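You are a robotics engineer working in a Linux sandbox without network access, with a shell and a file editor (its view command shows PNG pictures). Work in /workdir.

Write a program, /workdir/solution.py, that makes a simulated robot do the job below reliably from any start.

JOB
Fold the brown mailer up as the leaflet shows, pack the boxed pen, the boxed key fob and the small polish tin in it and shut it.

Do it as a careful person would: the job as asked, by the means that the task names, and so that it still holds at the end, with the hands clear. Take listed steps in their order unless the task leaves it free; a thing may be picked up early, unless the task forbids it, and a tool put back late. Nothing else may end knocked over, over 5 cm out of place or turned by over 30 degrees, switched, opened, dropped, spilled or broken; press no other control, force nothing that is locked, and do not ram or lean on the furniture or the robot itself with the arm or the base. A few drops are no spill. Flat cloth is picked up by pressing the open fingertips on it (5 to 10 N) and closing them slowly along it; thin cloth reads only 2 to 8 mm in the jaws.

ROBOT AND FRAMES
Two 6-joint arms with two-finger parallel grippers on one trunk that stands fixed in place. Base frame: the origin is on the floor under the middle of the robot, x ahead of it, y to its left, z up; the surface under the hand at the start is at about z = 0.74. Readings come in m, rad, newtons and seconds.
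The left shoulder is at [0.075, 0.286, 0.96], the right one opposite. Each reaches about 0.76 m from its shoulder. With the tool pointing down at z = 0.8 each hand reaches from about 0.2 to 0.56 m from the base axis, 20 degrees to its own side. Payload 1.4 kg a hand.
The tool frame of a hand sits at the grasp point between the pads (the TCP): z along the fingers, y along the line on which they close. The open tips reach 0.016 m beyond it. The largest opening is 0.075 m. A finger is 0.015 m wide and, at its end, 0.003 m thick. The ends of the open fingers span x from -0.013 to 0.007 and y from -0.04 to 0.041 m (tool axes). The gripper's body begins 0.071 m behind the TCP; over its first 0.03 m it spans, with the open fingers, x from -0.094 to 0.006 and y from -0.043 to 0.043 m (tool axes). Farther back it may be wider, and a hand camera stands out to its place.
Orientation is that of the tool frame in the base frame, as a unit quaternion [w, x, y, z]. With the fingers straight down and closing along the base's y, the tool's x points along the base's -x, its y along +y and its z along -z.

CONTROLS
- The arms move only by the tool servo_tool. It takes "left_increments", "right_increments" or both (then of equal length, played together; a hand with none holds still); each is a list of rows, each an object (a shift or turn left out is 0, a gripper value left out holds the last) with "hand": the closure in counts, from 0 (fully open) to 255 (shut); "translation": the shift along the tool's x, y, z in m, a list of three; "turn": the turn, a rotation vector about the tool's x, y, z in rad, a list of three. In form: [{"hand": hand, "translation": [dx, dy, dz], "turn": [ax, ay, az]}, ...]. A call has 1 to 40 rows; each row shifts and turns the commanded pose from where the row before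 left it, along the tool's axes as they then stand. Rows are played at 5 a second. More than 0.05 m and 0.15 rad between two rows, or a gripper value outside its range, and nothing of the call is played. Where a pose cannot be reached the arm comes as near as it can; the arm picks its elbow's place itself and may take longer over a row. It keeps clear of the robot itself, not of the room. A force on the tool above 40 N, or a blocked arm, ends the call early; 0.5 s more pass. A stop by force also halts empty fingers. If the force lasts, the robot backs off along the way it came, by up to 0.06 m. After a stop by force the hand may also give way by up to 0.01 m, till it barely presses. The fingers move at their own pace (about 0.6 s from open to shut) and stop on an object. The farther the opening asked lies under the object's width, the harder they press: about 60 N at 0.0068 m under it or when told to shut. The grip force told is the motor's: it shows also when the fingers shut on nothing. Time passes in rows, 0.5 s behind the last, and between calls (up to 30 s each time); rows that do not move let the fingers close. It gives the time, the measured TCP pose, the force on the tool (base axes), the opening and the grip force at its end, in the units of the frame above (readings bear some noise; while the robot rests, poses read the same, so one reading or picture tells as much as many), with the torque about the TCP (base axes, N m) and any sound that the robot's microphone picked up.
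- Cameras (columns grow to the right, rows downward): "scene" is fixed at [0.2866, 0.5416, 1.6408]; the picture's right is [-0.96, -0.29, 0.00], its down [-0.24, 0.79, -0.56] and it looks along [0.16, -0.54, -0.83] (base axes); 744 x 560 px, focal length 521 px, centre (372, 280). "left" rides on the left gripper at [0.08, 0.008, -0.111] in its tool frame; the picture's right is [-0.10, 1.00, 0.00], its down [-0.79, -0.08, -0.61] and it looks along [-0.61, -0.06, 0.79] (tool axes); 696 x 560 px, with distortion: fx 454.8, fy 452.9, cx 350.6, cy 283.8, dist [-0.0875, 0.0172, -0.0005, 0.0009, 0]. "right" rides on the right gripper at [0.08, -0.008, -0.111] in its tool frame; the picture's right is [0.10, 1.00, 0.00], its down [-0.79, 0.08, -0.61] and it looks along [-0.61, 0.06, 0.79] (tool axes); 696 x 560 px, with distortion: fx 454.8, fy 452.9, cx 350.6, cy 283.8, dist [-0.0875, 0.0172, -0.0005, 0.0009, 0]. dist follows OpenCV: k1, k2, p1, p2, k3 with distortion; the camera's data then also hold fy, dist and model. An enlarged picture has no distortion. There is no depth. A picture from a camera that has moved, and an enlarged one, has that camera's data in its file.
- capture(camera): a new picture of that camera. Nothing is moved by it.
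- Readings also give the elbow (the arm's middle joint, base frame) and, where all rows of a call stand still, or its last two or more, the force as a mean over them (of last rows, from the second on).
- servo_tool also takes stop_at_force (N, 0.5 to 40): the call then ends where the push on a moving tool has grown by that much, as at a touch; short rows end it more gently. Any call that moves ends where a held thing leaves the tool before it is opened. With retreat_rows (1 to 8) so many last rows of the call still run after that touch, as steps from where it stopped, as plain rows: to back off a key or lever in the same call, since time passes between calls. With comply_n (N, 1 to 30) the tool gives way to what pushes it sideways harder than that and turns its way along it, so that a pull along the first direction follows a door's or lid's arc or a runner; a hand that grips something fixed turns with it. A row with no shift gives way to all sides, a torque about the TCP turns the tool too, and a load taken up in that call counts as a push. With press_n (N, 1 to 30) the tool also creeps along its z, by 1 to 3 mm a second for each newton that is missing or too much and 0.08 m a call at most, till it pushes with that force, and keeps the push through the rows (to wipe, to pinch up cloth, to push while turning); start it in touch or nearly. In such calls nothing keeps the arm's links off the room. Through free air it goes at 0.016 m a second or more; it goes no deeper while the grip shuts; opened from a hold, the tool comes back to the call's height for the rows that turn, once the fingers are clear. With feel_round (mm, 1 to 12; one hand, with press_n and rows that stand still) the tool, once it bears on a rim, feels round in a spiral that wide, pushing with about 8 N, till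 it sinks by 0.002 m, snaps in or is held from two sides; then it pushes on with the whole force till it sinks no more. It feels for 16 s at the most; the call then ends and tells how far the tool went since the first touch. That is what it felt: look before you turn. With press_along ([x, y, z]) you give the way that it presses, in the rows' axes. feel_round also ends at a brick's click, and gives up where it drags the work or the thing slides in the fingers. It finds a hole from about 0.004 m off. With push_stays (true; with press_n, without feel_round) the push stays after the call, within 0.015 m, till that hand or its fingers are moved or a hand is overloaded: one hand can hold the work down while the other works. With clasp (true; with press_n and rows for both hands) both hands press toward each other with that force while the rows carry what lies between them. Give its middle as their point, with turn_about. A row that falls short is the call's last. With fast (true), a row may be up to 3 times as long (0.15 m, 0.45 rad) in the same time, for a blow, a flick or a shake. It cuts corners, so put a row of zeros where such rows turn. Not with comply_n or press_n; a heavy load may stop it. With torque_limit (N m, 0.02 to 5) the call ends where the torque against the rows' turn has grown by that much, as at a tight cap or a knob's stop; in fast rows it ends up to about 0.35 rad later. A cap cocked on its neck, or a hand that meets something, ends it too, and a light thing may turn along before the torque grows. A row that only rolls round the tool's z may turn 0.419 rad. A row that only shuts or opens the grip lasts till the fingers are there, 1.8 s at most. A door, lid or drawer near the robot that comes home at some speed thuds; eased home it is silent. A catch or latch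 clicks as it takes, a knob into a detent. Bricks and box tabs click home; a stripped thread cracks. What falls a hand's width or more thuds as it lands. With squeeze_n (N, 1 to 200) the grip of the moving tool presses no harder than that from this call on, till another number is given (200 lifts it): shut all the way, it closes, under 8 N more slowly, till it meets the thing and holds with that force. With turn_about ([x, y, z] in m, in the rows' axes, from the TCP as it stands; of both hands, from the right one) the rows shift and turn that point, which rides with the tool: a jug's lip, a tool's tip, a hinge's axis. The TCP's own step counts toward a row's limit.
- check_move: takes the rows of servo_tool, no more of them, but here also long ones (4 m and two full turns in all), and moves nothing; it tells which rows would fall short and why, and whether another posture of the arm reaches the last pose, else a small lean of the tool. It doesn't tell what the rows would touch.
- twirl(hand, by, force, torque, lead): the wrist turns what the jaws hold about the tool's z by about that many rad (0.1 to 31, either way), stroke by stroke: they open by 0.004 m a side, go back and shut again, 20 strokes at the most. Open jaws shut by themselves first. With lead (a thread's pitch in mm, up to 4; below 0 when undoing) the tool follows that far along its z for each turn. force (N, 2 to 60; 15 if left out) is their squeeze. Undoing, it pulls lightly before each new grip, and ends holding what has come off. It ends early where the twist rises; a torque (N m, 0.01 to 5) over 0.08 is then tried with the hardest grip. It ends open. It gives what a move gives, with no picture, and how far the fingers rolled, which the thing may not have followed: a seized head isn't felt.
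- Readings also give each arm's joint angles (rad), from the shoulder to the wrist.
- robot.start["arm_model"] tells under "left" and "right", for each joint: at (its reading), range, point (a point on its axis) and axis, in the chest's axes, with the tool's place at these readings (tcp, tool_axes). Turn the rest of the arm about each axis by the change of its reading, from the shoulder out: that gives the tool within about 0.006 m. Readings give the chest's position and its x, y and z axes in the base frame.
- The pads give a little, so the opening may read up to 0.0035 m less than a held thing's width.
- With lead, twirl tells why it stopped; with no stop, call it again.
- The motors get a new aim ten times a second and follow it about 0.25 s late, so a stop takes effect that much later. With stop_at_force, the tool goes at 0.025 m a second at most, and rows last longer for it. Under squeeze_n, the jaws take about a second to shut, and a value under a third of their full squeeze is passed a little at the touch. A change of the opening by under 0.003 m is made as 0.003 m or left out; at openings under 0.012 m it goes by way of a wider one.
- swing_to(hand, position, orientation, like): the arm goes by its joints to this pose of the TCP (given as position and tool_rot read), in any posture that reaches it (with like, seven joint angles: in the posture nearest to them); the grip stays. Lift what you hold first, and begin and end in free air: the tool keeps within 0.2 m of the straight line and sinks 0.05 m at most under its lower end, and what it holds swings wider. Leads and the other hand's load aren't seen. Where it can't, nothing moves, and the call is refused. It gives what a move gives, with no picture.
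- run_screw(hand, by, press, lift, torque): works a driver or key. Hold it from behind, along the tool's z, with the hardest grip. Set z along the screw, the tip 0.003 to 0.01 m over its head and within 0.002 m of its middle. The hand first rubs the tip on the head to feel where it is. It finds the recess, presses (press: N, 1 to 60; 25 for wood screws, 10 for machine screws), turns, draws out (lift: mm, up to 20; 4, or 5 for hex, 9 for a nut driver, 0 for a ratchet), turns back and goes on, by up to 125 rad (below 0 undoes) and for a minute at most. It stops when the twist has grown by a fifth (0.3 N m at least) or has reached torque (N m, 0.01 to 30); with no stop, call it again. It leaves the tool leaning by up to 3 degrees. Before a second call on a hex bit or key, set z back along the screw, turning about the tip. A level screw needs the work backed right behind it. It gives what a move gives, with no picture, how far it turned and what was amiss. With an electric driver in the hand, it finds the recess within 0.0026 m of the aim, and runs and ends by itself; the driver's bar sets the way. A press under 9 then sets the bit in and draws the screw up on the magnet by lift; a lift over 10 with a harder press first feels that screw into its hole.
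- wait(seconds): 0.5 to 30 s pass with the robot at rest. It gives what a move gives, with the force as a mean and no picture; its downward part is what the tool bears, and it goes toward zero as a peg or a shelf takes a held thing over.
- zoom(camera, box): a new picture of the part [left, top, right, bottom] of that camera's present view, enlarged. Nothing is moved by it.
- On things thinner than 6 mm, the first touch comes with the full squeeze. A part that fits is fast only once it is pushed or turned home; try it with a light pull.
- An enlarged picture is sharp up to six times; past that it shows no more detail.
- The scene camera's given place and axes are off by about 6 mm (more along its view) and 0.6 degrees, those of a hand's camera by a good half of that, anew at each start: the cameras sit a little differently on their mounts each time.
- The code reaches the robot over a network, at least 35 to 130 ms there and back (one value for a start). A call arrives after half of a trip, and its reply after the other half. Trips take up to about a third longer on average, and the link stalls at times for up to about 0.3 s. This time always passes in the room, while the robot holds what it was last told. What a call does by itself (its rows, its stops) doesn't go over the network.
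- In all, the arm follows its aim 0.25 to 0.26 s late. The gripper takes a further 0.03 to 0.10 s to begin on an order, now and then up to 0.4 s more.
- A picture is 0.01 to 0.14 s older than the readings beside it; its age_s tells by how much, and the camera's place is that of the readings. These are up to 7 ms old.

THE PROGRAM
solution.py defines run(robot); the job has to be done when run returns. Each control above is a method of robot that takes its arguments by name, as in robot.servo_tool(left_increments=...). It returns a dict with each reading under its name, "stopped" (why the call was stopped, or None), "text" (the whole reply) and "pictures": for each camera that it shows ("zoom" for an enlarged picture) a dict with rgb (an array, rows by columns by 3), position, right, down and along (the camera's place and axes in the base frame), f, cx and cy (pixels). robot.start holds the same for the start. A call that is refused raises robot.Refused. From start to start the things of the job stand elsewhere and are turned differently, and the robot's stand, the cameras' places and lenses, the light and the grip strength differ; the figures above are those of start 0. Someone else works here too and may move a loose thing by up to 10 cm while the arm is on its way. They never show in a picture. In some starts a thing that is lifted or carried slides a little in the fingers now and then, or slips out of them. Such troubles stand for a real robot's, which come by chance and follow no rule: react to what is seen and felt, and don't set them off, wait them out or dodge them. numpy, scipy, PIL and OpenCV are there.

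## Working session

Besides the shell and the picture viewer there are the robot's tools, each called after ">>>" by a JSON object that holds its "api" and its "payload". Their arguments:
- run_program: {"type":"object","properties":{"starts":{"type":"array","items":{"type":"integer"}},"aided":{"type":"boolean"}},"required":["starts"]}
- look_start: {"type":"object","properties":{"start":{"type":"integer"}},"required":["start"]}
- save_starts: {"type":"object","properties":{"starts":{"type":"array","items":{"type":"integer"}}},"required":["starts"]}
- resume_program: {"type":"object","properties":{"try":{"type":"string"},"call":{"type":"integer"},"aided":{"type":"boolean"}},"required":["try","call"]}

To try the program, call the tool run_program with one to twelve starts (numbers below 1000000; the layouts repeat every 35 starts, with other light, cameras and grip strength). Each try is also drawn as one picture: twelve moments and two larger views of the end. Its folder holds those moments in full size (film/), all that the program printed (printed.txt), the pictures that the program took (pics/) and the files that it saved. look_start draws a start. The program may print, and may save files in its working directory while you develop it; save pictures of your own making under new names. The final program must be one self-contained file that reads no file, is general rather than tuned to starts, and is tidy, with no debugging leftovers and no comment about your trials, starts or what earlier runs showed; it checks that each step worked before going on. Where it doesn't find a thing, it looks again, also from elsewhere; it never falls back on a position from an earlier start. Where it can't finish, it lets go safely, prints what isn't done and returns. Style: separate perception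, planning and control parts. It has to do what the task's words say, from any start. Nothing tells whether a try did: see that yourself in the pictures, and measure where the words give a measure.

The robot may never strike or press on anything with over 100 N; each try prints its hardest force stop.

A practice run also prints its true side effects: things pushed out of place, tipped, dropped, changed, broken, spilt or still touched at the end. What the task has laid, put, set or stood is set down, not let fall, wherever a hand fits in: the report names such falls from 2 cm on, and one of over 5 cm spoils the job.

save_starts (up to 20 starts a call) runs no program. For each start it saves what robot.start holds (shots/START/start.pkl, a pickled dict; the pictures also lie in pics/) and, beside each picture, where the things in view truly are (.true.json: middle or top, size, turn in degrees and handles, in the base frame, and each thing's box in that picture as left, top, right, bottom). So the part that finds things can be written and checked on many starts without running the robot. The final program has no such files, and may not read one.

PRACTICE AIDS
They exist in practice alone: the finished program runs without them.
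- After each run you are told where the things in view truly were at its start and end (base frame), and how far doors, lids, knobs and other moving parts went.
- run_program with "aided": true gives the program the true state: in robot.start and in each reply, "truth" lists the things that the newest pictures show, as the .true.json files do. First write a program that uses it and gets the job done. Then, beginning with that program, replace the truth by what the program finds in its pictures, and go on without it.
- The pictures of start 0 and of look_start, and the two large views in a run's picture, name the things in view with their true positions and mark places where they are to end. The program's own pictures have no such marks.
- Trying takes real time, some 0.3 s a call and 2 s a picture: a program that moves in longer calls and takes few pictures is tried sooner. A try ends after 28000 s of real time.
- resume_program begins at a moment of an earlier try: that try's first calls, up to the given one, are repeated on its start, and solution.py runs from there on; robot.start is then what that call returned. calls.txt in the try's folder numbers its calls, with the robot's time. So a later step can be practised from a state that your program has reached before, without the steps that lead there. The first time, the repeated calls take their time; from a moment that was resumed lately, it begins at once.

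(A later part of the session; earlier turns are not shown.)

```bash
cd /workdir && ls && wc -l src/*.py dev/*.py && cat solution.py && cat /tmp/t.py
```

```text
dev
last.sh
old
pics
runs
shots
solution.py
src
start0
    71 src/box.py
   211 src/ctl.py
   224 src/geo.py
   323 src/job.py
   752 src/moves.py
   183 src/plan.py
     3 src/see.py
    18 dev/dry.py
     4 dev/ed.py
    25 dev/feas.py
    66 dev/kin.py
    98 dev/lab.py
    17 dev/layouts.py
    61 dev/model.py
     9 dev/mont.py
    10 dev/top.py
   121 dev/vis.py
  2196 total
import sys; sys.path.insert(0,'/workdir/dev')
from lab import *
@quiet
def run(robot):
    j=restore(robot,'078_start17/ck_tray.pkl');w=j.world;b=j.body;j.holder=None
    w.folds.update({'front wall':89,'back wall':88,'lid':8})
    m=Wing('left',w.but());m,h,s=best_pair(m,Clamp('right',m.worlds()));j.tell(m,s);j.tell(h)
    j.clamp(h);j.note('clamped',h);j.save('clamped')
    j.fold_wing(m);j.sync('left');j.note('wing');j.save('wing1')
    m=j.plan(Flap('left',w.but()));j.fold_flap(m);j.sync('left');j.note('flap');j.save('flap')
    j.unclamp();j.park('right');j.sync()
    m=Wing('right',w.but());m,h,s=best_pair(m,Clamp('left',m.worlds()));j.tell(m,s);j.tell(h)
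    j.clamp(h);j.note('clamped',h);j.fold_wing(m);j.sync('right');j.note('wing');j.unclamp()
    for h in HANDS: j.park(h)
    j.sync();j.note('end');j.save('flaps')
import sys;sys.path.insert(0,'/workdir/dev')
from lab import *
j=load('079_start17/ck_flaps.pkl');w=j.world
w.folds.update({'front wall':89,'back wall':89,'lid':-11})
N={'pen':'boxed pen','fob':'boxed key fob','tin':'small polish tin'}
src={k:pose(rot(Z,j.truth[n]['yaw']*DEG),np.array(j.truth[n]['centre'])-[0,0,.008]) for k,n in N.items()}
b=j.truth['order board'];w.things['board']=Slab.block(on_table(*b['centre'][:2],b['yaw']*DEG),*BOARD)
for k in N: w.things[k]=Slab.block(src[k],*ITEMS[k],ITEM_HEIGHT)
def T(ww,t): 
    t=inv(ww.place)@t;return 'z%s x%s'%(np.round(t[:3,2]*10).astype(int),np.round(t[:3,0]*10).astype(int))
for pl in [(.456,.147,7),(.45,.05,0),(.40,.1,0)]:
    ww=w.but(on_table(pl[0],pl[1],pl[2]*DEG));print(pl)
    for k,spots,to in (('pen',[(u,v) for u in (.008,.014,.02) for v in (0,-.007)],(-.027,0)),('tin',[(u,v) for u in (.022,.028) for v in (-.02,0,.02)],(.024,.052)),('fob',[(u,v) for u in (.024,.029) for v in (-.02,-.03)],None)):
        m,me=ranked(Carry(ww,k,src[k],spots))
        if not len(me): print(k,'none');why(Carry(ww,k,src[k],spots));continue
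        P=inv(ww.place)@m.put[0];print(k,len(me),'%.2f'%me[0],T(ww,m.put[0]@m.grasp[0]),P[:3,3]*1e3)
        S=ww.place@shift([P[0,3],P[1,3],CARD])
        if to:
            for h in HANDS:
                s,me=ranked(Shove(h,ww,k,S,to))
                if len(me): print('   shove',h,len(me),'%.2f'%me[0],T(ww,s.at(0)[0]))
                else: why(Shove(h,ww,k,S,to),1)
            S=ww.place@shift([*to,CARD])
        ww.things[k]=Slab.block(S,*ITEMS[k],ITEM_HEIGHT)
    for h in HANDS:
        s=Shut(h,ww);why(s,2);s,me=ranked(s)
        if len(me): s=s.pick(0);print(h,me[0],s.lean,s.facing,s.first,s.spot*1e3,[(T(ww,s.at(*q)[0]),round(s.at(*q)[1]*1e3)) for q in s.states()])
```

```bash
cd /workdir && cat src/geo.py src/box.py
```

```text
from contextlib import suppress

import cv2
import numpy as np
from scipy.optimize import least_squares
from scipy.sparse.csgraph import dijkstra
from scipy.spatial import ConvexHull
from scipy.spatial.transform import Rotation


class Trouble(Exception):
    """A step that cannot be planned or did not work."""


# ======================================================================================================================
# Geometry
# ======================================================================================================================

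X, Y, Z = np.eye(3)
DEG = np.pi / 180
TABLE = 0.74
HANDS = ('left', 'right')
SIGN = {'left': 1, 'right': -1}
OTHER = {'left': 'right', 'right': 'left'}


def unit(vector):
    vector = np.asarray(vector, float)
    return vector / np.linalg.norm(vector, axis=-1, keepdims=True)


def rot(axis, angle=1.0):
    """Rotation matrices of the rotation vectors axis * angle."""
    vector = np.asarray(axis, float) * np.asarray(angle, float)[..., None]
    turns = np.linalg.norm(vector, axis=-1)[..., None, None] / np.pi
    skew = np.cross(np.eye(3), vector[..., None, :])
    return np.eye(3) + np.sinc(turns) * skew + 0.5 * np.sinc(turns / 2) ** 2 * (skew @ skew)


def rotvec(matrix):
    return Rotation.from_matrix(matrix).as_rotvec()


def pose(turn=np.eye(3), place=(0, 0, 0)):
    turn, place = np.asarray(turn, float), np.asarray(place, float)
    result = np.zeros(np.broadcast_shapes(turn.shape[:-2], place.shape[:-1]) + (4, 4))
    result[..., :3, :3], result[..., :3, 3], result[..., 3, 3] = turn, place, 1
    return result


def shift(place):
    return pose(place=place)


def turned(matrix, vector):
    return (matrix[..., :3, :3] @ np.asarray(vector, float)[..., None])[..., 0]


def inv(frame):
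    back = np.swapaxes(frame[..., :3, :3], -1, -2)
    return pose(back, -turned(back, frame[..., :3, 3]))


def apply(frame, points):
    return np.asarray(points, float) @ frame[:3, :3].T + frame[:3, 3]


def about(point, axis, angle):
    """Motion that turns about the line through the point."""
    turn = rot(axis, angle)
    return pose(turn, point - turned(turn, point))


def twist(vector):
    return pose(rot(vector[3:6]), vector[:3])


def untwist(frame):
    return np.r_[frame[:3, 3], rotvec(frame[:3, :3])]


def axes(z, x):
    """Orientation with the given z axis and its x axis as near as may be to the given one."""
    z = unit(z)
    y = unit(np.cross(z, x))
    return np.stack(np.broadcast_arrays(np.cross(y, z), y, z), -1)


def on_table(x, y, yaw):
    return pose(rot(Z, yaw), np.stack(np.broadcast_arrays(x, y, TABLE), -1))


def heading(frame):
    return np.arctan2(frame[..., 1, 0], frame[..., 0, 0])


def gap(first, second):
    """Distance and angle between two poses."""
    step = untwist(inv(first) @ second)
    return np.linalg.norm(step[:3]), np.linalg.norm(step[3:])


def line(start, ends, step=0.01, turn=0.08):
    """Poses in small steps from the start through the ends."""
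    path = []
    for end in ends:
        distance, angle = gap(start, end)
        count = max(1, int(np.ceil(max(distance / step, angle / turn))))
        path += [start @ twist(untwist(inv(start) @ end) * (k + 1) / count) for k in range(count)]
        start = end
    return path


def grid(*ranges):
    """All combinations of the values, as one flat array for each range."""
    return [values.ravel() for values in np.meshgrid(*ranges, indexing='ij')]


# ======================================================================================================================
# Model of an arm
# ======================================================================================================================

STRAIGHT = np.array([0, 0, np.pi / 2, 0, np.pi / 2, 0])
LOWEST = np.array([-2.583, -1.536, 0.035, -1.536, 0.035, -2.059])
HIGHEST = np.array([3.019, 2.059, 3.054, 1.536, 3.107, 2.059])
GAINS = np.array([80, 80, 80, 10, 10, 10])
FLEX = np.array([0, 0.06, 0.06, 0.55, 0.55, 0]) * DEG
OPEN = 0.075
TIP = 0.015
HEEL = np.array([0.006, 0, -0.067])


class Chain:
    """Kinematics of an arm; base and offset hold what calibration found out about it."""

    def __init__(self, hand):
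        self.sign = side = SIGN[hand]
        places = [(0.06, 0.9191), (0.08, 0.96), (0.08, 1.224), (0.325, 1.284), (0.399, 1.284), (0.4343, 1.284)]
        self.points = np.array([(x, 0.3 * side, z) for x, z in places])
        self.axes = np.array([-side * Z, Y, Y, Y, side * Z, -side * X])
        self.home = pose(axes(X, -Z), [0.5653, 0.3 * side, 1.24])
        self.base, self.offset = np.eye(4), np.zeros(6)

    def links(self, joints):
        """How each link has moved from the straight posture."""
        steps = about(self.points, self.axes, joints + self.offset - STRAIGHT)
        frames = [self.base]
        for k in range(6):
            frames.append(frames[-1] @ steps[..., k, :, :])
        return np.stack(frames[1:], -3)

    def tool(self, joints):
        return self.links(joints)[..., 5, :, :] @ self.home

    def joint_lines(self, joints):
        links = self.links(joints)
        return turned(links, self.points) + links[..., :3, 3], turned(links, self.axes)

    def jacobian(self, joints):
        points, directions = self.joint_lines(joints)
        return np.r_[np.cross(directions, self.tool(joints)[:3, 3] - points).T, directions.T]

    def effort(self, joints, force, contact=Z * TIP):
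        """Torque on each joint while the hand's point of contact pushes with the force."""
        points, directions = self.joint_lines(joints)
        tip = (self.tool(joints) @ shift(contact))[..., None, :3, 3]
        return np.cross(directions, tip - points) @ force

    def solve(self, tool):
        """Joint angles for tool poses, and by how many rad they are within the arm's range."""
        tool = inv(self.base) @ tool
        wrist = tool[..., :3, 3] - 0.044 * tool[..., :3, 0] - 0.1663 * tool[..., :3, 2] - self.points[0]
        azimuth = np.arctan2(wrist[..., 1], wrist[..., 0])
        local = rot(Z, -azimuth) @ tool[..., :3, :3] @ self.home[:3, :3].T
        yaw = np.arcsin(np.clip(local[..., 1, 0], -1, 1))
        pitch = (np.arctan2(-local[..., 2, 0], local[..., 0, 0]) + 1.5) % (2 * np.pi) - 1.5
        rest = rot(Z, -yaw) @ rot(Y, -pitch) @ local
        roll = np.arctan2(rest[..., 2, 1], rest[..., 1, 1])
        out = np.hypot(wrist[..., 0], wrist[..., 1]) - 0.02 - 0.074 * np.cos(pitch)
        up = wrist[..., 2] - 0.0409 + 0.074 * np.sin(pitch)
        upper, fore, span = 0.264, np.hypot(0.245, 0.06), np.hypot(out, up)
        bend = np.arccos(np.clip((span ** 2 - upper ** 2 - fore ** 2) / (2 * upper * fore), -1, 1))
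        shoulder = np.arctan2(out, up) - np.arctan2(fore * np.sin(bend), upper + fore * np.cos(bend))
        elbow = bend + np.arctan2(0.06, 0.245)
        joints = np.stack([-self.sign * azimuth, shoulder, elbow, pitch - shoulder - elbow + np.pi / 2,
                           np.pi / 2 + self.sign * yaw, -self.sign * roll], -1) - self.offset
        margin = np.minimum(np.minimum(joints - LOWEST, HIGHEST - joints).min(-1), (bend - 0.25) / 2)
        return joints, margin - 10 * np.maximum(span - upper - fore, 0)


def finger_spheres():
    """Spheres that fill a finger, as x, y from the pad, z and radius in the tool's axes."""
    spheres = []
    for z, back, radius in ((0.0135, -0.0065, 0.0015), (0.007, -0.012, 0.002), (-0.001, -0.019, 0.003),
                            (-0.011, -0.028, 0.004), (-0.023, -0.038, 0.006), (-0.036, -0.05, 0.009),
                            (-0.051, -0.085, 0.012)):
        count = int((0.0065 - back - 2 * radius) / (0.008 + radius)) + 2
        spheres += [(x, radius, z, radius) for x in np.linspace(back + radius, 0.0065 - radius, count)]
    return np.array(spheres)


FINGER = finger_spheres()
PALM = np.array([(x, y, -0.079, 0.019) for x in np.linspace(-0.078, -0.01, 4) for y in (-0.028, 0, 0.028)]
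                + [(-0.044, 0, z, 0.034) for z in (-0.11, -0.135, -0.165)]
                + [(x, 0, -0.111, 0.009) for x in (0, 0.02, 0.04, 0.06)] + [(0.083, 0, -0.114, 0.022)])
LIMBS = np.array([(1, 0.08, z, 0.045) for z in (1.1, 1.16, 1.224)]
                 + [(2, x, 1.284, 0.042) for x in np.linspace(0.11, 0.325, 6)]
                 + [(3, 0.36, 1.32, 0.035), (3, 0.399, 1.33, 0.038)])
RADII = np.r_[FINGER[:, 3], FINGER[:, 3], PALM[:, 3], LIMBS[:, 3]]
DEPTHS = np.r_[FINGER[:, 2], FINGER[:, 2], PALM[:, 2], -np.ones(len(LIMBS))]


def hand_spheres(tool, width):
    finger = FINGER[:, :3] + Y * width / 2
    local = np.r_[finger, finger * [1, -1, 1], PALM[:, :3]]
    return local @ np.swapaxes(tool[..., :3, :3], -1, -2) + tool[..., None, :3, 3]


def arm_spheres(chain, joints, width):
    """Centres of the spheres that fill an arm; RADII holds their sizes."""
    links = chain.links(joints)
    carriers = links[..., LIMBS[:, 0].astype(int), :, :]
    limbs = turned(carriers, np.c_[LIMBS[:, 1], np.full(len(LIMBS), 0.3 * chain.sign), LIMBS[:, 2]])
    return np.concatenate([hand_spheres(links[..., 5, :, :] @ chain.home, width), limbs + carriers[..., :3, 3]], -2)
from geo import *
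# ======================================================================================================================
# Model of the mailer. Its frame lies under the middle of the floor panel: x towards the lid, y to the left.
# ======================================================================================================================

CARD = 0.003
HALF_DEPTH, HALF_WIDTH, HEIGHT = 0.0614, 0.1034, 0.0716


class Panel:
    """A panel as it lies in the flat blank, with the crease that joins it to its parent."""

    def __init__(self, parent, hinge, axis, outline):
        self.parent, self.hinge, self.axis = parent, np.r_[hinge, CARD / 2], axis
        outline = np.array(outline, float)
        following = np.roll(outline, -1, 0)
        area = np.sum(outline[:, 0] * following[:, 1] - outline[:, 1] * following[:, 0])
        self.outline = outline if area > 0 else outline[::-1]
        self.sides = ConvexHull(outline).equations
        self.outward = np.cross(Z, axis)


def make_panels():
    def mirrored(half):
        return half + [(x, -y) for x, y in half[::-1]]

    notch = [(-0.1315 + 0.011 * np.sin(a), 0.011 * np.cos(a)) for a in (1.05, 0.52, 0)]
    corner = [(0.293 + 0.023 * np.sin(a), 0.0644 + 0.023 * np.cos(a)) for a in np.linspace(0, np.pi / 2, 5)]
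    ear = [(0.0647, 0.0998), (0.0647, 0.153), (0.0683, 0.1568), (0.114, 0.1568), (0.1273, 0.1323), (0.13, 0.0998)]
    wing = [(0.135, 0.0924), (0.136, 0.1005), (0.14, 0.11), (0.147, 0.1205), (0.156, 0.1312), (0.183, 0.1535),
            (0.2223, 0.1535), (0.2443, 0.0924)]
    outer = [(-0.0625, 0.1034), (-0.0625, 0.1742), (0.0625, 0.1742), (0.0625, 0.1034)]
    top = [(-0.0585, 0.1742), (-0.0585, 0.181), (0.0585, 0.181), (0.0585, 0.1742)]
    inner = [(-0.0585, 0.181), (-0.0553, 0.249), (0.0553, 0.249), (0.0585, 0.181)]
    panels = {
        'floor': Panel(None, (0, 0), Y, mirrored([(-0.0614, 0.1034), (0.0614, 0.1034)])),
        'front wall': Panel('floor', (-0.0614, 0), Y,
                            mirrored(notch + [(-0.1315, 0.0998), (-0.0614, 0.0998)]) + [(-0.1205, 0)]),
        'back wall': Panel('floor', (0.0614, 0), -Y, mirrored([(0.0614, 0.0998), (0.1327, 0.0998)])),
        'lid': Panel('back wall', (0.1327, 0), -Y, mirrored([(0.1327, 0.0924), (0.2513, 0.0924)])),
        'tuck flap': Panel('lid', (0.2513, 0), -Y, mirrored([(0.2513, 0.0874)] + corner))}
    for side in HANDS:
        for name, parent, outline in (('front ear', 'front wall', np.array(ear) * [-1, 1]),
                                      ('back ear', 'back wall', ear), ('lid wing', 'lid', wing),
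                                      ('outer wall', 'floor', outer), ('wall top', f'{side} outer wall', top),
                                      ('inner wall', f'{side} wall top', inner)):
            outline = np.array(outline) * [1, SIGN[side]]
            panels[f'{side} {name}'] = Panel(parent, (0, outline[0, 1]), SIGN[side] * X, outline)
    return panels


PANELS = make_panels()
FLAT = {name: 0.0 for name in PANELS}


def panel_frames(folds):
    """How each panel has moved from the flat blank, for fold angles in degrees."""
    frames = {None: np.eye(4)}
    for name, panel in PANELS.items():
        frames[name] = frames[panel.parent] @ about(panel.hinge, panel.axis, folds[name] * DEG)
    del frames[None]
    return frames


def carried(name):
    """The panel and all that hang on it."""
    return [name] + [each for child, panel in PANELS.items() if panel.parent == name for each in carried(child)]


ITEMS = {'pen': (0.034, 0.14), 'fob': (0.036, 0.07), 'tin': (0.048, 0.048)}
ITEM_HEIGHT, BOARD = 0.016, (0.13, 0.25, 0.018)
```

```bash
cd /workdir && cat src/plan.py
```

```text
from box import *
# ======================================================================================================================
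# Planning: what is in the way, and ways round it
# ======================================================================================================================

STAND_FRONT, STAND_TOP = 0.176, 0.87
GOOD_ENOUGH = 0.25


class Slab:
    """A convex outline in the xy plane of a frame, from z = 0 up to a height."""

    def __init__(self, frame, sides, height):
        self.frame, self.sides, self.height = frame, sides, height

    @classmethod
    def block(cls, frame, length, width, height):
        sides = np.array([(1, 0, -length / 2), (-1, 0, -length / 2), (0, 1, -width / 2), (0, -1, -width / 2)])
        return cls(frame, sides, height)

    def distance(self, points):
        back = inv(self.frame)
        planes = np.r_[self.sides[:, :2] @ back[:2] + np.outer(self.sides[:, 2], [0, 0, 0, 1]), back[2:3]]
        values = planes[:, :3].astype(points.dtype) @ points.reshape(-1, 3).T + planes[:, 3:].astype(points.dtype)
        beside, above = values[:-1].max(0), np.abs(values[-1] - self.height / 2) - self.height / 2
        outside = np.hypot(np.maximum(beside, 0), np.maximum(above, 0))
        return (outside + np.minimum(np.maximum(beside, above), 0)).reshape(points.shape[:-1])


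STAND = Slab.block(pose(place=[STAND_FRONT - 0.3, 0, 0]), 0.6, 2, STAND_TOP)


class World:
    """What is known about the room: the arms' kinematics, the mailer, and the other things on the table."""

    def __init__(self):
        self.chains = {hand: Chain(hand) for hand in HANDS}
        self.place, self.folds, self.things = None, dict(FLAT), {}

    def but(self, place=None, folds=(), things=()):
        """The same world with the mailer elsewhere or folded otherwise, or with more things."""
        other = World.__new__(World)
        other.chains, other.things = self.chains, {**self.things, **dict(things)}
        other.place, other.folds = self.place if place is None else place, {**self.folds, **dict(folds)}
        return other

    def without(self, name):
        other = self.but()
        other.things.pop(name, None)
        return other

    def emptied(self):
        other = self.but()
        other.place, other.things = None, {}
        return other

    def frames(self):
        return {name: self.place @ frame for name, frame in panel_frames(self.folds).items()}

    def crease(self, name):
        """A point on a panel's crease and the axis about which it folds, in the base frame."""
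        frame = self.frames()[name]
        return apply(frame, PANELS[name].hinge), turned(frame, PANELS[name].axis)

    def slabs(self):
        frames = {} if self.place is None else self.frames()
        return {**self.things, **{name: Slab(frame, PANELS[name].sides, CARD) for name, frame in frames.items()}}

    def clearance(self, spheres, touch=(), reach=0.02):
        """Least distance of arms from the room; the fingers may touch the named things as far up as reach."""
        spheres = spheres.astype(np.float32)
        spared = np.where(DEPTHS > TIP - reach, 1, 0).astype(np.float32)
        nearest = spheres[..., 2] - TABLE + (spared if 'table' in touch else 0)
        nearest = np.minimum(nearest, STAND.distance(spheres) + (DEPTHS < -0.5))
        for name, slab in self.slabs().items():
            nearest = np.minimum(nearest, slab.distance(spheres) + (spared if name in touch else 0))
        return (nearest - RADII).min(-1)


def apart(spheres, others):
    """Least distance of arms from the postures of the other arm, less an allowance for their bulk."""
    bulky = (RADII > 0.005) | (DEPTHS > 0.013)
    ours, theirs = spheres[..., bulky, :].astype(np.float32), others[..., bulky, :].reshape(-1, 3).astype(np.float32)
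    squares = (ours ** 2).sum(-1)[..., None] + (theirs ** 2).sum(-1) - 2 * ours @ theirs.T
    sizes = np.resize(RADII[bulky], len(theirs)).astype(np.float32)
    return ((np.sqrt(np.maximum(squares, 0)) - sizes).min(-1) - RADII[bulky]).min(-1) - 0.012


def merit(clearance, margin=np.inf):
    return np.minimum(np.tanh(clearance / 0.014), np.tanh(margin / 0.2))


class Station:
    """One moment of a move, for all its candidates: tool poses, opening, the world then, and what may be touched."""

    def __init__(self, tools, width, world, *contact):
        self.tools, self.width, self.world, self.contact = tools, width, world, contact

    def spheres(self, hand, which):
        chain = self.world.chains[hand]
        return arm_spheres(chain, chain.solve(self.tools[which])[0], self.width)


def rate(hand, stations, others=None):
    """Merit of each candidate, from 1 for roomy down to 0 and less for impossible."""
    merits = np.ones(len(stations[0].tools))
    for station in stations:
        merits = np.minimum(merits, merit(np.inf, station.world.chains[hand].solve(station.tools)[1]))
    for station in stations if len(merits) else ():
        alive, dead = np.split(np.argsort(-merits), [max(np.sum(merits > 0.1), 200)])
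        spheres = station.spheres(hand, alive)
        room = station.world.clearance(spheres, *station.contact)
        room = room if others is None else np.minimum(room, apart(spheres, others))
        merits[alive], merits[dead] = np.minimum(merits[alive], merit(room)), -1
    return merits


def orientations(steepest=75, step=15, rolls=12):
    """Tool orientations spread over all that lean no farther than so many degrees from straight down."""
    directions = [-Z]
    for lean in np.arange(step, steepest + 1, step) * DEG:
        count = int(round(360 * np.sin(lean) / step))
        directions += [rot(Z, 2 * np.pi * k / count) @ rot(Y, lean) @ -Z for k in range(count)]
    return (axes(directions, unit([-1, 0.01, 0.3]))[:, None] @ rot(Z, np.arange(rolls) * 2 * np.pi / rolls)).reshape(-1, 3, 3)


def route(world, hand, start, goal, width, others):
    """Joint angles in small steps along a free way between two postures."""
    chain, rng = world.chains[hand], np.random.default_rng(0)

    def room(joints):
        spheres = arm_spheres(chain, joints, width)
        return np.minimum(world.clearance(spheres), apart(spheres, others))

    def steps(first, last):
        count = max(np.abs(last - first).max() / 0.05, gap(chain.tool(first), chain.tool(last))[0] / 0.012)
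        return np.linspace(first, last, int(count) + 2)[1:]

    ends = np.array([start, goal])
    end_room, end_spheres = room(ends) - 0.002, arm_spheres(chain, ends, width)

    def is_free(first, last):
        joints = steps(first, last)
        travel = np.linalg.norm(arm_spheres(chain, joints, width)[:, None] - end_spheres, axis=-1).max(-1)
        return np.all(room(joints) > np.minimum((end_room + 0.12 * travel).min(-1), 0.025))

    tools = chain.tool(ends)
    backed = np.concatenate([shift(Z * up) @ tools @ shift(-Z * back) @ pose(rot(Y, lean))
                             for up in (0, 0.05, 0.12, 0.2) for back in (0, 0.04, 0.09) for lean in (0, 0.4, -0.4)])
    backed, margins = chain.solve(backed)
    mixed = start + (goal - start) * rng.uniform(0, 1, (400, 1)) + rng.normal(0, 0.35, (400, 6)) - [0, 0.25, 0, 0, 0, 0]
    nodes = np.r_[backed[margins > 0.05], np.clip(mixed, LOWEST + 0.15, HIGHEST - 0.15)]
    nodes = np.r_[ends, nodes[(room(nodes) > 0.025) & (chain.solve(chain.tool(nodes))[1] > 0.05)][:220]]
    costs = np.linalg.norm((nodes[:, None] - nodes) * [1.5, 1.5, 1.2, 0.7, 0.7, 0.4], axis=-1) + 0.15
    checked = set()
    for _ in range(700):
        lengths, previous = dijkstra(costs, indices=0, return_predecessors=True)
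        if np.isinf(lengths[1]):
            break
        way = [1]
        while way[0] != 0:
            way.insert(0, previous[way[0]])
        legs = list(zip(way, way[1:]))
        blocked = next((leg for leg in legs if leg not in checked and not is_free(*nodes[list(leg)])), None)
        if blocked is None:
            return [steps(nodes[first], nodes[last]) for first, last in legs]
        checked.update(legs[:legs.index(blocked)])
        costs[blocked] = costs[blocked[::-1]] = 0
        costs[blocked[0]] *= 1 + 0.03 * (blocked[0] > 1)
        costs[:, blocked[1]] *= 1 + 0.03 * (blocked[1] > 1)
    raise Trouble(f'no free way for the {hand} arm')


def outline_of(world):
    """Corners of all panels in the base frame."""
    return np.concatenate([apply(frame, np.c_[PANELS[name].outline, np.zeros(len(PANELS[name].outline))])
                           for name, frame in world.frames().items()])


def backdrop(world):
    """The leaflet leans on its stand behind the blank: a sloping wall from the blank's far end on."""
    foot = [outline_of(world)[:, 0].max() + 0.025, 0, TABLE]
    return Slab.block(pose(rot(Y, -55 * DEG), foot) @ shift([0.15, 0, -0.1]), 0.3, 2, 0.1)
```

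```bash
cd /workdir && sed -n 1,400p src/moves.py
```

```text
from plan import *
# ======================================================================================================================
# Planning: moves on the mailer. Each holds many candidates side by side until one is picked.
# ======================================================================================================================

KEPT_SHARE, ELASTIC = 0.6, 12
STIFFNESS = 1.0
HOLDING = 15
LOCKING = 10, 16, 22, 28
GAP_TO_HOOK = 0.008


def tip_against(turn, point, direction, half_thickness=0.0025):
    """Pose of the shut gripper whose tip, coming along the direction, just touches the plane through the point."""
    corners = np.array([(x, y * half_thickness, 0) for x in (0.0055, -0.005) for y in (1, -1)])
    lead = (turned(np.swapaxes(turn, -1, -2), direction) @ corners.T).max(-1, keepdims=True)
    return pose(turn, point - direction * lead) @ shift(-Z * TIP)


def aimed_for(chain, tools, force, contact=Z * TIP):
    """Where the soft arm has to be sent so that it pushes with the force."""
    joints = chain.solve(tools)[0]
    return chain.tool(joints + chain.effort(joints, force, contact) * (1 / GAINS + FLEX))


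def crease_torque(name):
    """Torque at which a crease gives way."""
    outline = PANELS[name].outline
    on_crease = np.abs((outline - PANELS[name].hinge[:2]) @ PANELS[name].outward[:2]) < 1e-4
    return STIFFNESS * np.ptp(outline[on_crease] @ PANELS[name].axis[:2])


class Move:
    """Candidates for a move of one hand; the attributes named in varied hold a row for each."""
    varied, refinements = (), ()
    liking = 0

    def pick(self, which):
        move = type(self).__new__(type(self))
        move.__dict__.update(self.__dict__)
        for name in self.varied:
            setattr(move, name, getattr(self, name)[which])
        return move

    def stations(self):
        raise NotImplementedError

    def swept(self):
        """Spheres of the picked candidate's arm all along the move."""
        return np.array([station.spheres(self.hand, ...) for station in self.stations()])


class Press(Move):
    """The shut fingertips press on a level panel while the world goes through the given states."""
    varied = ('turn', 'spot', 'liking')
    width = 0

    def __init__(self, hand, worlds, spots, likings=0):
        turns = orientations(62.5, 12.5)
        which, where = grid(range(len(turns)), range(len(spots)))
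        self.hand, self.worlds = hand, worlds
        self.turn, self.spot = turns[which], np.c_[spots, np.full(len(spots), CARD)][where]
        self.liking = -0.15 * self.turn[:, 2, 2] + np.broadcast_to(likings, len(spots))[where]

    def at(self, place, height=0.0):
        return tip_against(self.turn, apply(place, self.spot) + Z * height, -Z)

    def clear(self, place):
        return self.at(place, 0.009) @ shift(-Z * 0.04)

    def strain(self, move):
        """How near the mailer is to spinning or tipping under this hold during the other hand's move."""
        place, worst = self.worlds[0].place, 0
        for point, force in move.loads():
            point, force = apply(inv(place), point), turned(inv(place), force)
            moment = np.cross(point - self.spot, force)
            bearing = self.spot[..., :2] + moment[..., 1::-1] * [1, -1] / (HOLDING - force[2])
            beyond = np.abs(bearing) - np.stack(np.broadcast_arrays(0.045, np.maximum(np.abs(self.spot[..., 1]), 0.08)), -1)
            worst = np.maximum(worst, np.abs(moment[..., 2]) + 10 * np.maximum(beyond, 0).max(-1))
        return worst

    def stations(self):
        touch = [name for name, frame in self.worlds[0].frames().items() if frame[2, 2] > 0.999] + ['table']
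        aimed = aimed_for(self.worlds[0].chains[self.hand], self.at(self.worlds[-1].place), -Z * HOLDING)
        return ([Station(aimed, 0, self.worlds[0].emptied(), ['table'], 0.5)]
                + [Station(self.at(world.place), 0, world, touch) for world in self.worlds[::-1]]
                + [Station(self.clear(world.place), 0, world) for world in (self.worlds[0], self.worlds[-1])])


class Clamp(Move):
    """The fingers take the finished side wall on their side while the world goes through the given states."""
    varied = ('turn', 'spot', 'liking')
    width = 0.036

    def __init__(self, hand, worlds):
        pitch, x, z = grid(np.arange(0, 76, 7.5), np.arange(-0.04, 0.001, 0.01), (0.048, 0.056))
        self.hand, self.worlds = hand, worlds
        self.turn = worlds[0].place[:3, :3] @ rot(Y, -pitch * DEG) @ axes(-Z, -X)
        self.spot = np.c_[x, np.full(len(x), 0.1 * SIGN[hand]), z]
        self.liking = -10 * (z - 0.048)

    def at(self, place, height=0.0):
        return pose(self.turn, apply(place, self.spot) + Z * height) @ shift(-Z * TIP)

    def clear(self, place):
        return self.at(place, 0.02) @ shift(-Z * 0.045)

    def strain(self, move):
        return 0

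    def stations(self):
        touch = carried(f'{self.hand} outer wall') + [f'{self.hand} front ear', f'{self.hand} back ear']
        first, last = self.worlds[0], self.worlds[-1]
        return ([Station(self.at(world.place), 0.012, world, touch, 0.08) for world in self.worlds[::-1]]
                + [Station(self.at(world.place), self.width, world, touch, 0.08) for world in (first, last)]
                + [Station(self.clear(world.place), self.width, world) for world in (first, last)])


class Sweep(Move):
    """A fingertip turns a panel about its crease by way of a spot on that panel or on one that it carries."""
    on_table, stiffer = False, 1.0

    def __init__(self, hand, world, name, carrier, end):
        self.hand, self.world, self.name, self.carrier = hand, world, name, carrier
        self.start, self.end = world.folds[name], end
        self.way, self.axis = np.sign(end - self.start), world.crease(name)[1]
        self.between = [each for each in carried(name)[1:] if carrier in carried(each)]
        self.stop = 90 if 'outer wall' in name else np.inf

    def bent(self, angle):
        """The share of its full torque with which the crease resists."""
        return np.clip((angle - self.start) / (ELASTIC + 0.6 * self.start), -1, 1)

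    def loaded(self, angle):
        """The world with the panel pushed to this angle. Past its stop, the creases farther out take the rest."""
        folds = {self.name: min(angle, self.stop)}
        for name in self.between:
            fold = self.world.folds[name] + self.bent(angle) * (5 + 4 * np.cos(min(angle, 90) * DEG))
            folds[name] = fold + (90 - fold) * max(angle - self.stop, 0) / 180
        return self.world.but(folds=folds)

    def relaxed(self, angle, share=1):
        """The world as the creases spring back from that push."""
        folds = self.loaded(angle).folds
        for name in [self.name] + self.between:
            rest = max(self.world.folds[name], KEPT_SHARE * (folds[name] - ELASTIC))
            folds[name] += share * (rest - folds[name])
        return self.world.but(folds=folds)

    def turn_in(self, world):
        swing = sum(world.folds[name] - self.world.folds[name] for name in [self.name] + self.between
                    if PANELS[name].axis @ PANELS[self.name].axis > 0.9)
        return rot(self.follow, swing * DEG) @ self.turn

    def angles(self):
        return np.linspace(self.start, self.end, int(abs(self.end - self.start) / 22) + 2)

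    def worlds(self):
        return [self.loaded(angle) for angle in self.angles()] + [self.relaxed(self.end)]

    def loads(self):
        return [(apply(self.loaded(a).frames()[self.carrier], self.spot), self.push(a)) for a in self.angles()]

    def lever(self, angle):
        """From the crease that is being bent to the spot."""
        world = self.loaded(angle)
        point, axis = world.crease(self.name if angle <= self.stop else self.between[0])
        arm = apply(world.frames()[self.carrier], self.spot) - point
        return arm - axis * (arm @ axis)[..., None]

    def ahead(self, angle):
        return unit(np.cross(self.axis, self.lever(angle)))

    def resistance(self, angle):
        return self.bent(angle) * crease_torque(self.name) / np.linalg.norm(self.lever(angle))

    def push(self, angle):
        """Force that it takes to keep the panel at this angle."""
        return self.ahead(angle) * self.resistance(angle) * self.stiffer

    def exits(self):
        return self.world, self.relaxed(self.end)

    def station(self, world):
        return Station(self.at(world), self.width, world, self.touch, self.reach)

    def stations(self):
        return ([self.station(self.loaded(angle)) for angle in self.angles()]
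                + [Station(self.clear(world), self.width, world) for world in self.exits()])


class Hook(Sweep):
    """The pad of an open finger takes a panel by its edge: by friction while it lies flat, else from behind."""
    varied = ('turn', 'follow', 'side', 'spot', 'liking')
    preload = 3.5

    def __init__(self, hand, world, name, carrier, end, spots, outward, width=OPEN):
        super().__init__(hand, world, name, carrier, end)
        self.outward, self.width = unit(np.r_[outward, 0]), width
        frame = world.frames()[carrier]
        raised = apply(frame, np.r_[spots[0], 0])[2] - TABLE
        self.on_table = raised < GAP_TO_HOOK
        self.depth = np.clip(raised - (0.001 if self.on_table else 0.0035), 0, 0.013)
        self.touch, self.reach = carried(name) + ['table'], 0.018 + self.depth
        along = turned(frame, np.cross(Z, self.outward))
        level = unit(np.cross(along, Z))
        tilt, lean, skew, follow, facing, where = grid(*self.choices(raised), (1, -1), range(len(spots)))
        square = axes(-Z, facing[:, None] * along)
        self.turn = rot(Z, skew * DEG) @ rot(along, tilt * DEG) @ rot(level, lean * DEG) @ square
        self.side, self.follow = np.sign(square[:, :, 1] @ level), np.outer(follow, self.axis)
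        self.spot = np.c_[spots, np.zeros(len(spots))][where]
        self.liking = -0.003 * np.abs(lean) - 0.008 * np.abs(skew) - 0.002 * np.abs(tilt - 12)
        self.liking += self.on_table * (0.4 * follow - 0.005 * np.abs(lean))

    def choices(self, raised):
        """Tilts under the edge, leans along it, skews, and shares of the panel's turn that the hand may follow."""
        if raised < GAP_TO_HOOK:
            return (10, 14), np.arange(-15, 16, 5), (-5, 0, 5), (0.6, 0.9)
        if self.start < 22:
            return (10, 20, 30), np.arange(-30, 31, 10), (-5, 0, 5), (0.15, 0.3, 0.5)
        return np.arange(-15, 61, 15), np.arange(-60, 61, 15), (-20, 0, 20), (0, 0.25, 0.5)

    def at(self, world, off=0.0):
        frame, turn = world.frames()[self.carrier], self.turn_in(world)
        normal, along = frame[:3, 2], turned(frame, np.cross(Z, self.outward))
        finger = turn[..., 2] - along * (turn[..., 2] @ along)[..., None]
        finger = unit(finger - normal * np.maximum(finger @ normal, 0)[..., None])
        side = np.asarray(self.side)[..., None]
        point = apply(frame, self.spot) + finger * self.depth + np.maximum(turn[..., 1] * side, [-1, -1, 0]) * off
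        lowest = TABLE + 0.005 * np.abs(turn[..., 2, 0])
        grounded = self.on_table and world.folds[self.name] == self.start
        point[..., 2] = lowest if grounded else np.maximum(point[..., 2], lowest)
        return pose(turn, point) @ shift(-Z * TIP - Y * side * self.width / 2)

    def clear(self, world):
        return self.at(world, 0.016) @ shift(-Z * (0.02 + self.depth))

    def inward(self, angle):
        return -turned(self.loaded(angle).frames()[self.carrier], self.outward)

    def push(self, angle):
        """Force on the panel: what turns it, and a push towards the crease that keeps the pad on the edge."""
        world = self.loaded(angle)
        slant = -self.turn_in(world)[:, 2] @ world.frames()[self.carrier][:3, 2]
        needed = 1 if self.on_table else np.clip(1.5 * slant - 0.8, 0, 1)
        return super().push(angle) + self.inward(angle) * self.preload * needed


class Push(Sweep):
    """The shut fingertips push on a panel's face."""
    varied = ('turn', 'follow', 'spot', 'liking')
    refinements = 0.15, 0.1, 0.06
    width, reach = 0, 0.04

    def __init__(self, hand, world, name, carrier, end, spots):
        super().__init__(hand, world, name, carrier, end)
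        turns, self.touch = orientations(90, 18, 10), [carrier]
        which, follow, where = grid(range(len(turns)), (0, 0.3, 0.6, 0.9), range(len(spots)))
        self.follow, self.liking = np.outer(follow, self.axis), -0.1 * follow - 0.1 * where
        self.turn = rot(self.follow, (self.start - end) / 2 * DEG) @ turns[which]
        self.spot = np.c_[spots, np.full(len(spots), CARD * (self.way < 0))][where]

    def scattered(self, spread, copies=16):
        """The candidates, each along with others like it."""
        move = self.pick(np.repeat(np.arange(len(self.turn)), copies))
        first, last = np.random.default_rng(0).normal(0, spread, (2, len(move.turn), 3))
        first[::copies] = last[::copies] = 0
        move.turn = rot(first) @ move.turn
        move.follow = move.follow + (last - first) / max(abs(self.end - self.start) * DEG, 1)
        return move

    def at(self, world, off=0.0):
        frame = world.frames()[self.carrier]
        direction = self.way * frame[:3, 2]
        return tip_against(self.turn_in(world), apply(frame, self.spot) - direction * off, direction)

    def clear(self, world):
        return self.at(world, 0.016) @ shift(-Z * 0.03)

    def station(self, world):
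        """The finger's flank may meet the panel's edge, but must not reach far through its plane."""
        frame = world.frames()[self.carrier] @ shift(Z * (0.012 if self.way > 0 else -0.029))
        return super().station(world.but(things={'beyond': Slab(frame, PANELS[self.carrier].sides, 0.02)}))


class Ear(Push):
    """Pushes an ear in while the fingertips sink, so that their friction draws its wall in rather than out."""

    def __init__(self, hand, world, name, end):
        self.wall = PANELS[name].parent
        self.leaning = min(world.folds[self.wall], 84)
        spots = np.array([(0.092, 0.146), (0.098, 0.146)]) * [1 if 'back' in name else -1, SIGN[hand]]
        super().__init__(hand, world.but(folds={self.wall: self.leaning}), name, name, end, spots)

    def loaded(self, angle):
        return self.world.but(folds={self.name: angle, self.wall: np.interp(angle, (60, self.end), (self.leaning, 88))})

    def at(self, world, off=0.0):
        drawn = (world.folds[self.wall] - self.leaning) / (88 - self.leaning)
        return shift(-Z * 0.018 * drawn ** 2) @ super().at(world, off)

    def push(self, angle):
        return super().push(angle) - Z * np.interp(angle, (80, 120), (0, 1))


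class Rock(Push):
    """Pressing on the raised lid rocks the blank on its back crease, so that its front comes off the table."""

    def __init__(self, hand, world):
        spots = [(x, y * SIGN[hand]) for x in (0.16, 0.18) for y in (0.02, 0.06)]
        super().__init__(hand, world, 'back wall', 'lid', world.folds['back wall'] - 17, spots)

    def loaded(self, angle):
        return rocked(self.world, self.start - angle)

    def relaxed(self, angle, share=1):
        return self.loaded(angle + share * (self.start - angle))

    def resistance(self, angle):
        return -0.3


class Recline(Push):
    """Bends the lid back, out of the way of the side walls."""

    def __init__(self, hand, world, end):
        super().__init__(hand, world, 'lid', 'lid', end, [(0.22, y * SIGN[hand]) for y in (0, 0.04, 0.08)])

    def relaxed(self, angle, share=1):
        return self.loaded(angle * (1 - 0.8 * share))

    def resistance(self, angle):
        return -0.6


def rocked(world, angle):
    point, axis = world.crease('back wall')
    return world.but(about(point, axis, -angle * DEG) @ world.place)


class Prop(Hook):
    """A finger goes under the front wall while the blank is rocked, and bears it when the floor is pressed down."""
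    preload = 1

    def __init__(self, hand, rock):
        spots = [(-0.1315, y * SIGN[hand]) for y in (0.04, 0.075)]
        super().__init__(hand, rock.world.but(folds={'front wall': 27}), 'front wall', 'front wall', 42, spots, (-1, 0))
        self.depth, self.reach, self.lifted = 0.018, 0.036, rock.loaded(rock.end)
        self.liking = self.liking + 0.8 * self.turn[:, :, 2] @ self.world.place[:3, 0]

    def choices(self, raised):
        return np.arange(25, 51, 5), np.arange(-30, 31, 10), (-20, -10, 0, 10, 20), (0,)

    def bent(self, angle):
        return 1

    def relaxed(self, angle, share=1):
        return self.loaded(angle + share * (KEPT_SHARE * (angle - ELASTIC) - angle))

    def stations(self):
        return super().stations() + [Station(tools, self.width, self.lifted, self.touch, self.reach)
                                     for tools in (self.at(self.world), self.clear(self.world))]


class Tug(Sweep):
    """The fingers take an ear by its faces and draw its wall upright."""
    varied = ('turn', 'spot', 'liking')
    width, follow, reach = 0.034, np.zeros(3), 0.05

    def __init__(self, hand, world, wall):
        ear, way = f'{hand} {wall.split()[0]} ear', 1 if wall == 'back wall' else -1
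        super().__init__(hand, world.but(folds={ear: 88}), wall, ear, max(world.folds[wall] + 1, 92))
        self.between, self.touch = [], [f'{hand} front ear', f'{hand} back ear']
        pitch, lean, facing, y = grid(np.arange(-60, 61, 5), (-6, 0, 6), (1, -1), (0.126, 0.134))
        self.turn = world.place[:3, :3] @ rot(X, lean * DEG) @ rot(Y, pitch * DEG) @ axes(-Z, facing[:, None] * X)
        self.spot = np.c_[np.full(len(y), 0.107 * way), y * SIGN[hand], np.full(len(y), CARD / 2)]
        self.liking = -0.002 * np.abs(pitch) - 0.02 * np.abs(lean) - 10 * (y - 0.126)

    def at(self, world):
        return pose(self.turn, apply(world.frames()[self.carrier], self.spot)) @ shift(-Z * TIP)

    def clear(self, world):
        return shift(Z * 0.04) @ self.at(world)

    def push(self, angle):
        return 2.5 * self.ahead(angle) - 10 * Z

    def exits(self):
        return self.world, self.loaded(self.end)


class Roll(Sweep):
    """One of the open fingers rolls an inner wall over and down, until the two stand on either side of the wall.

    The hand leans so far that its heel can then press on the wall's top."""
    varied = ('turn', 'spot', 'liking')
    width, follow, reach = OPEN, np.zeros(3), 0.075

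    def __init__(self, hand, world):
        super().__init__(hand, world, f'{hand} outer wall', f'{hand} inner wall', 228)
```

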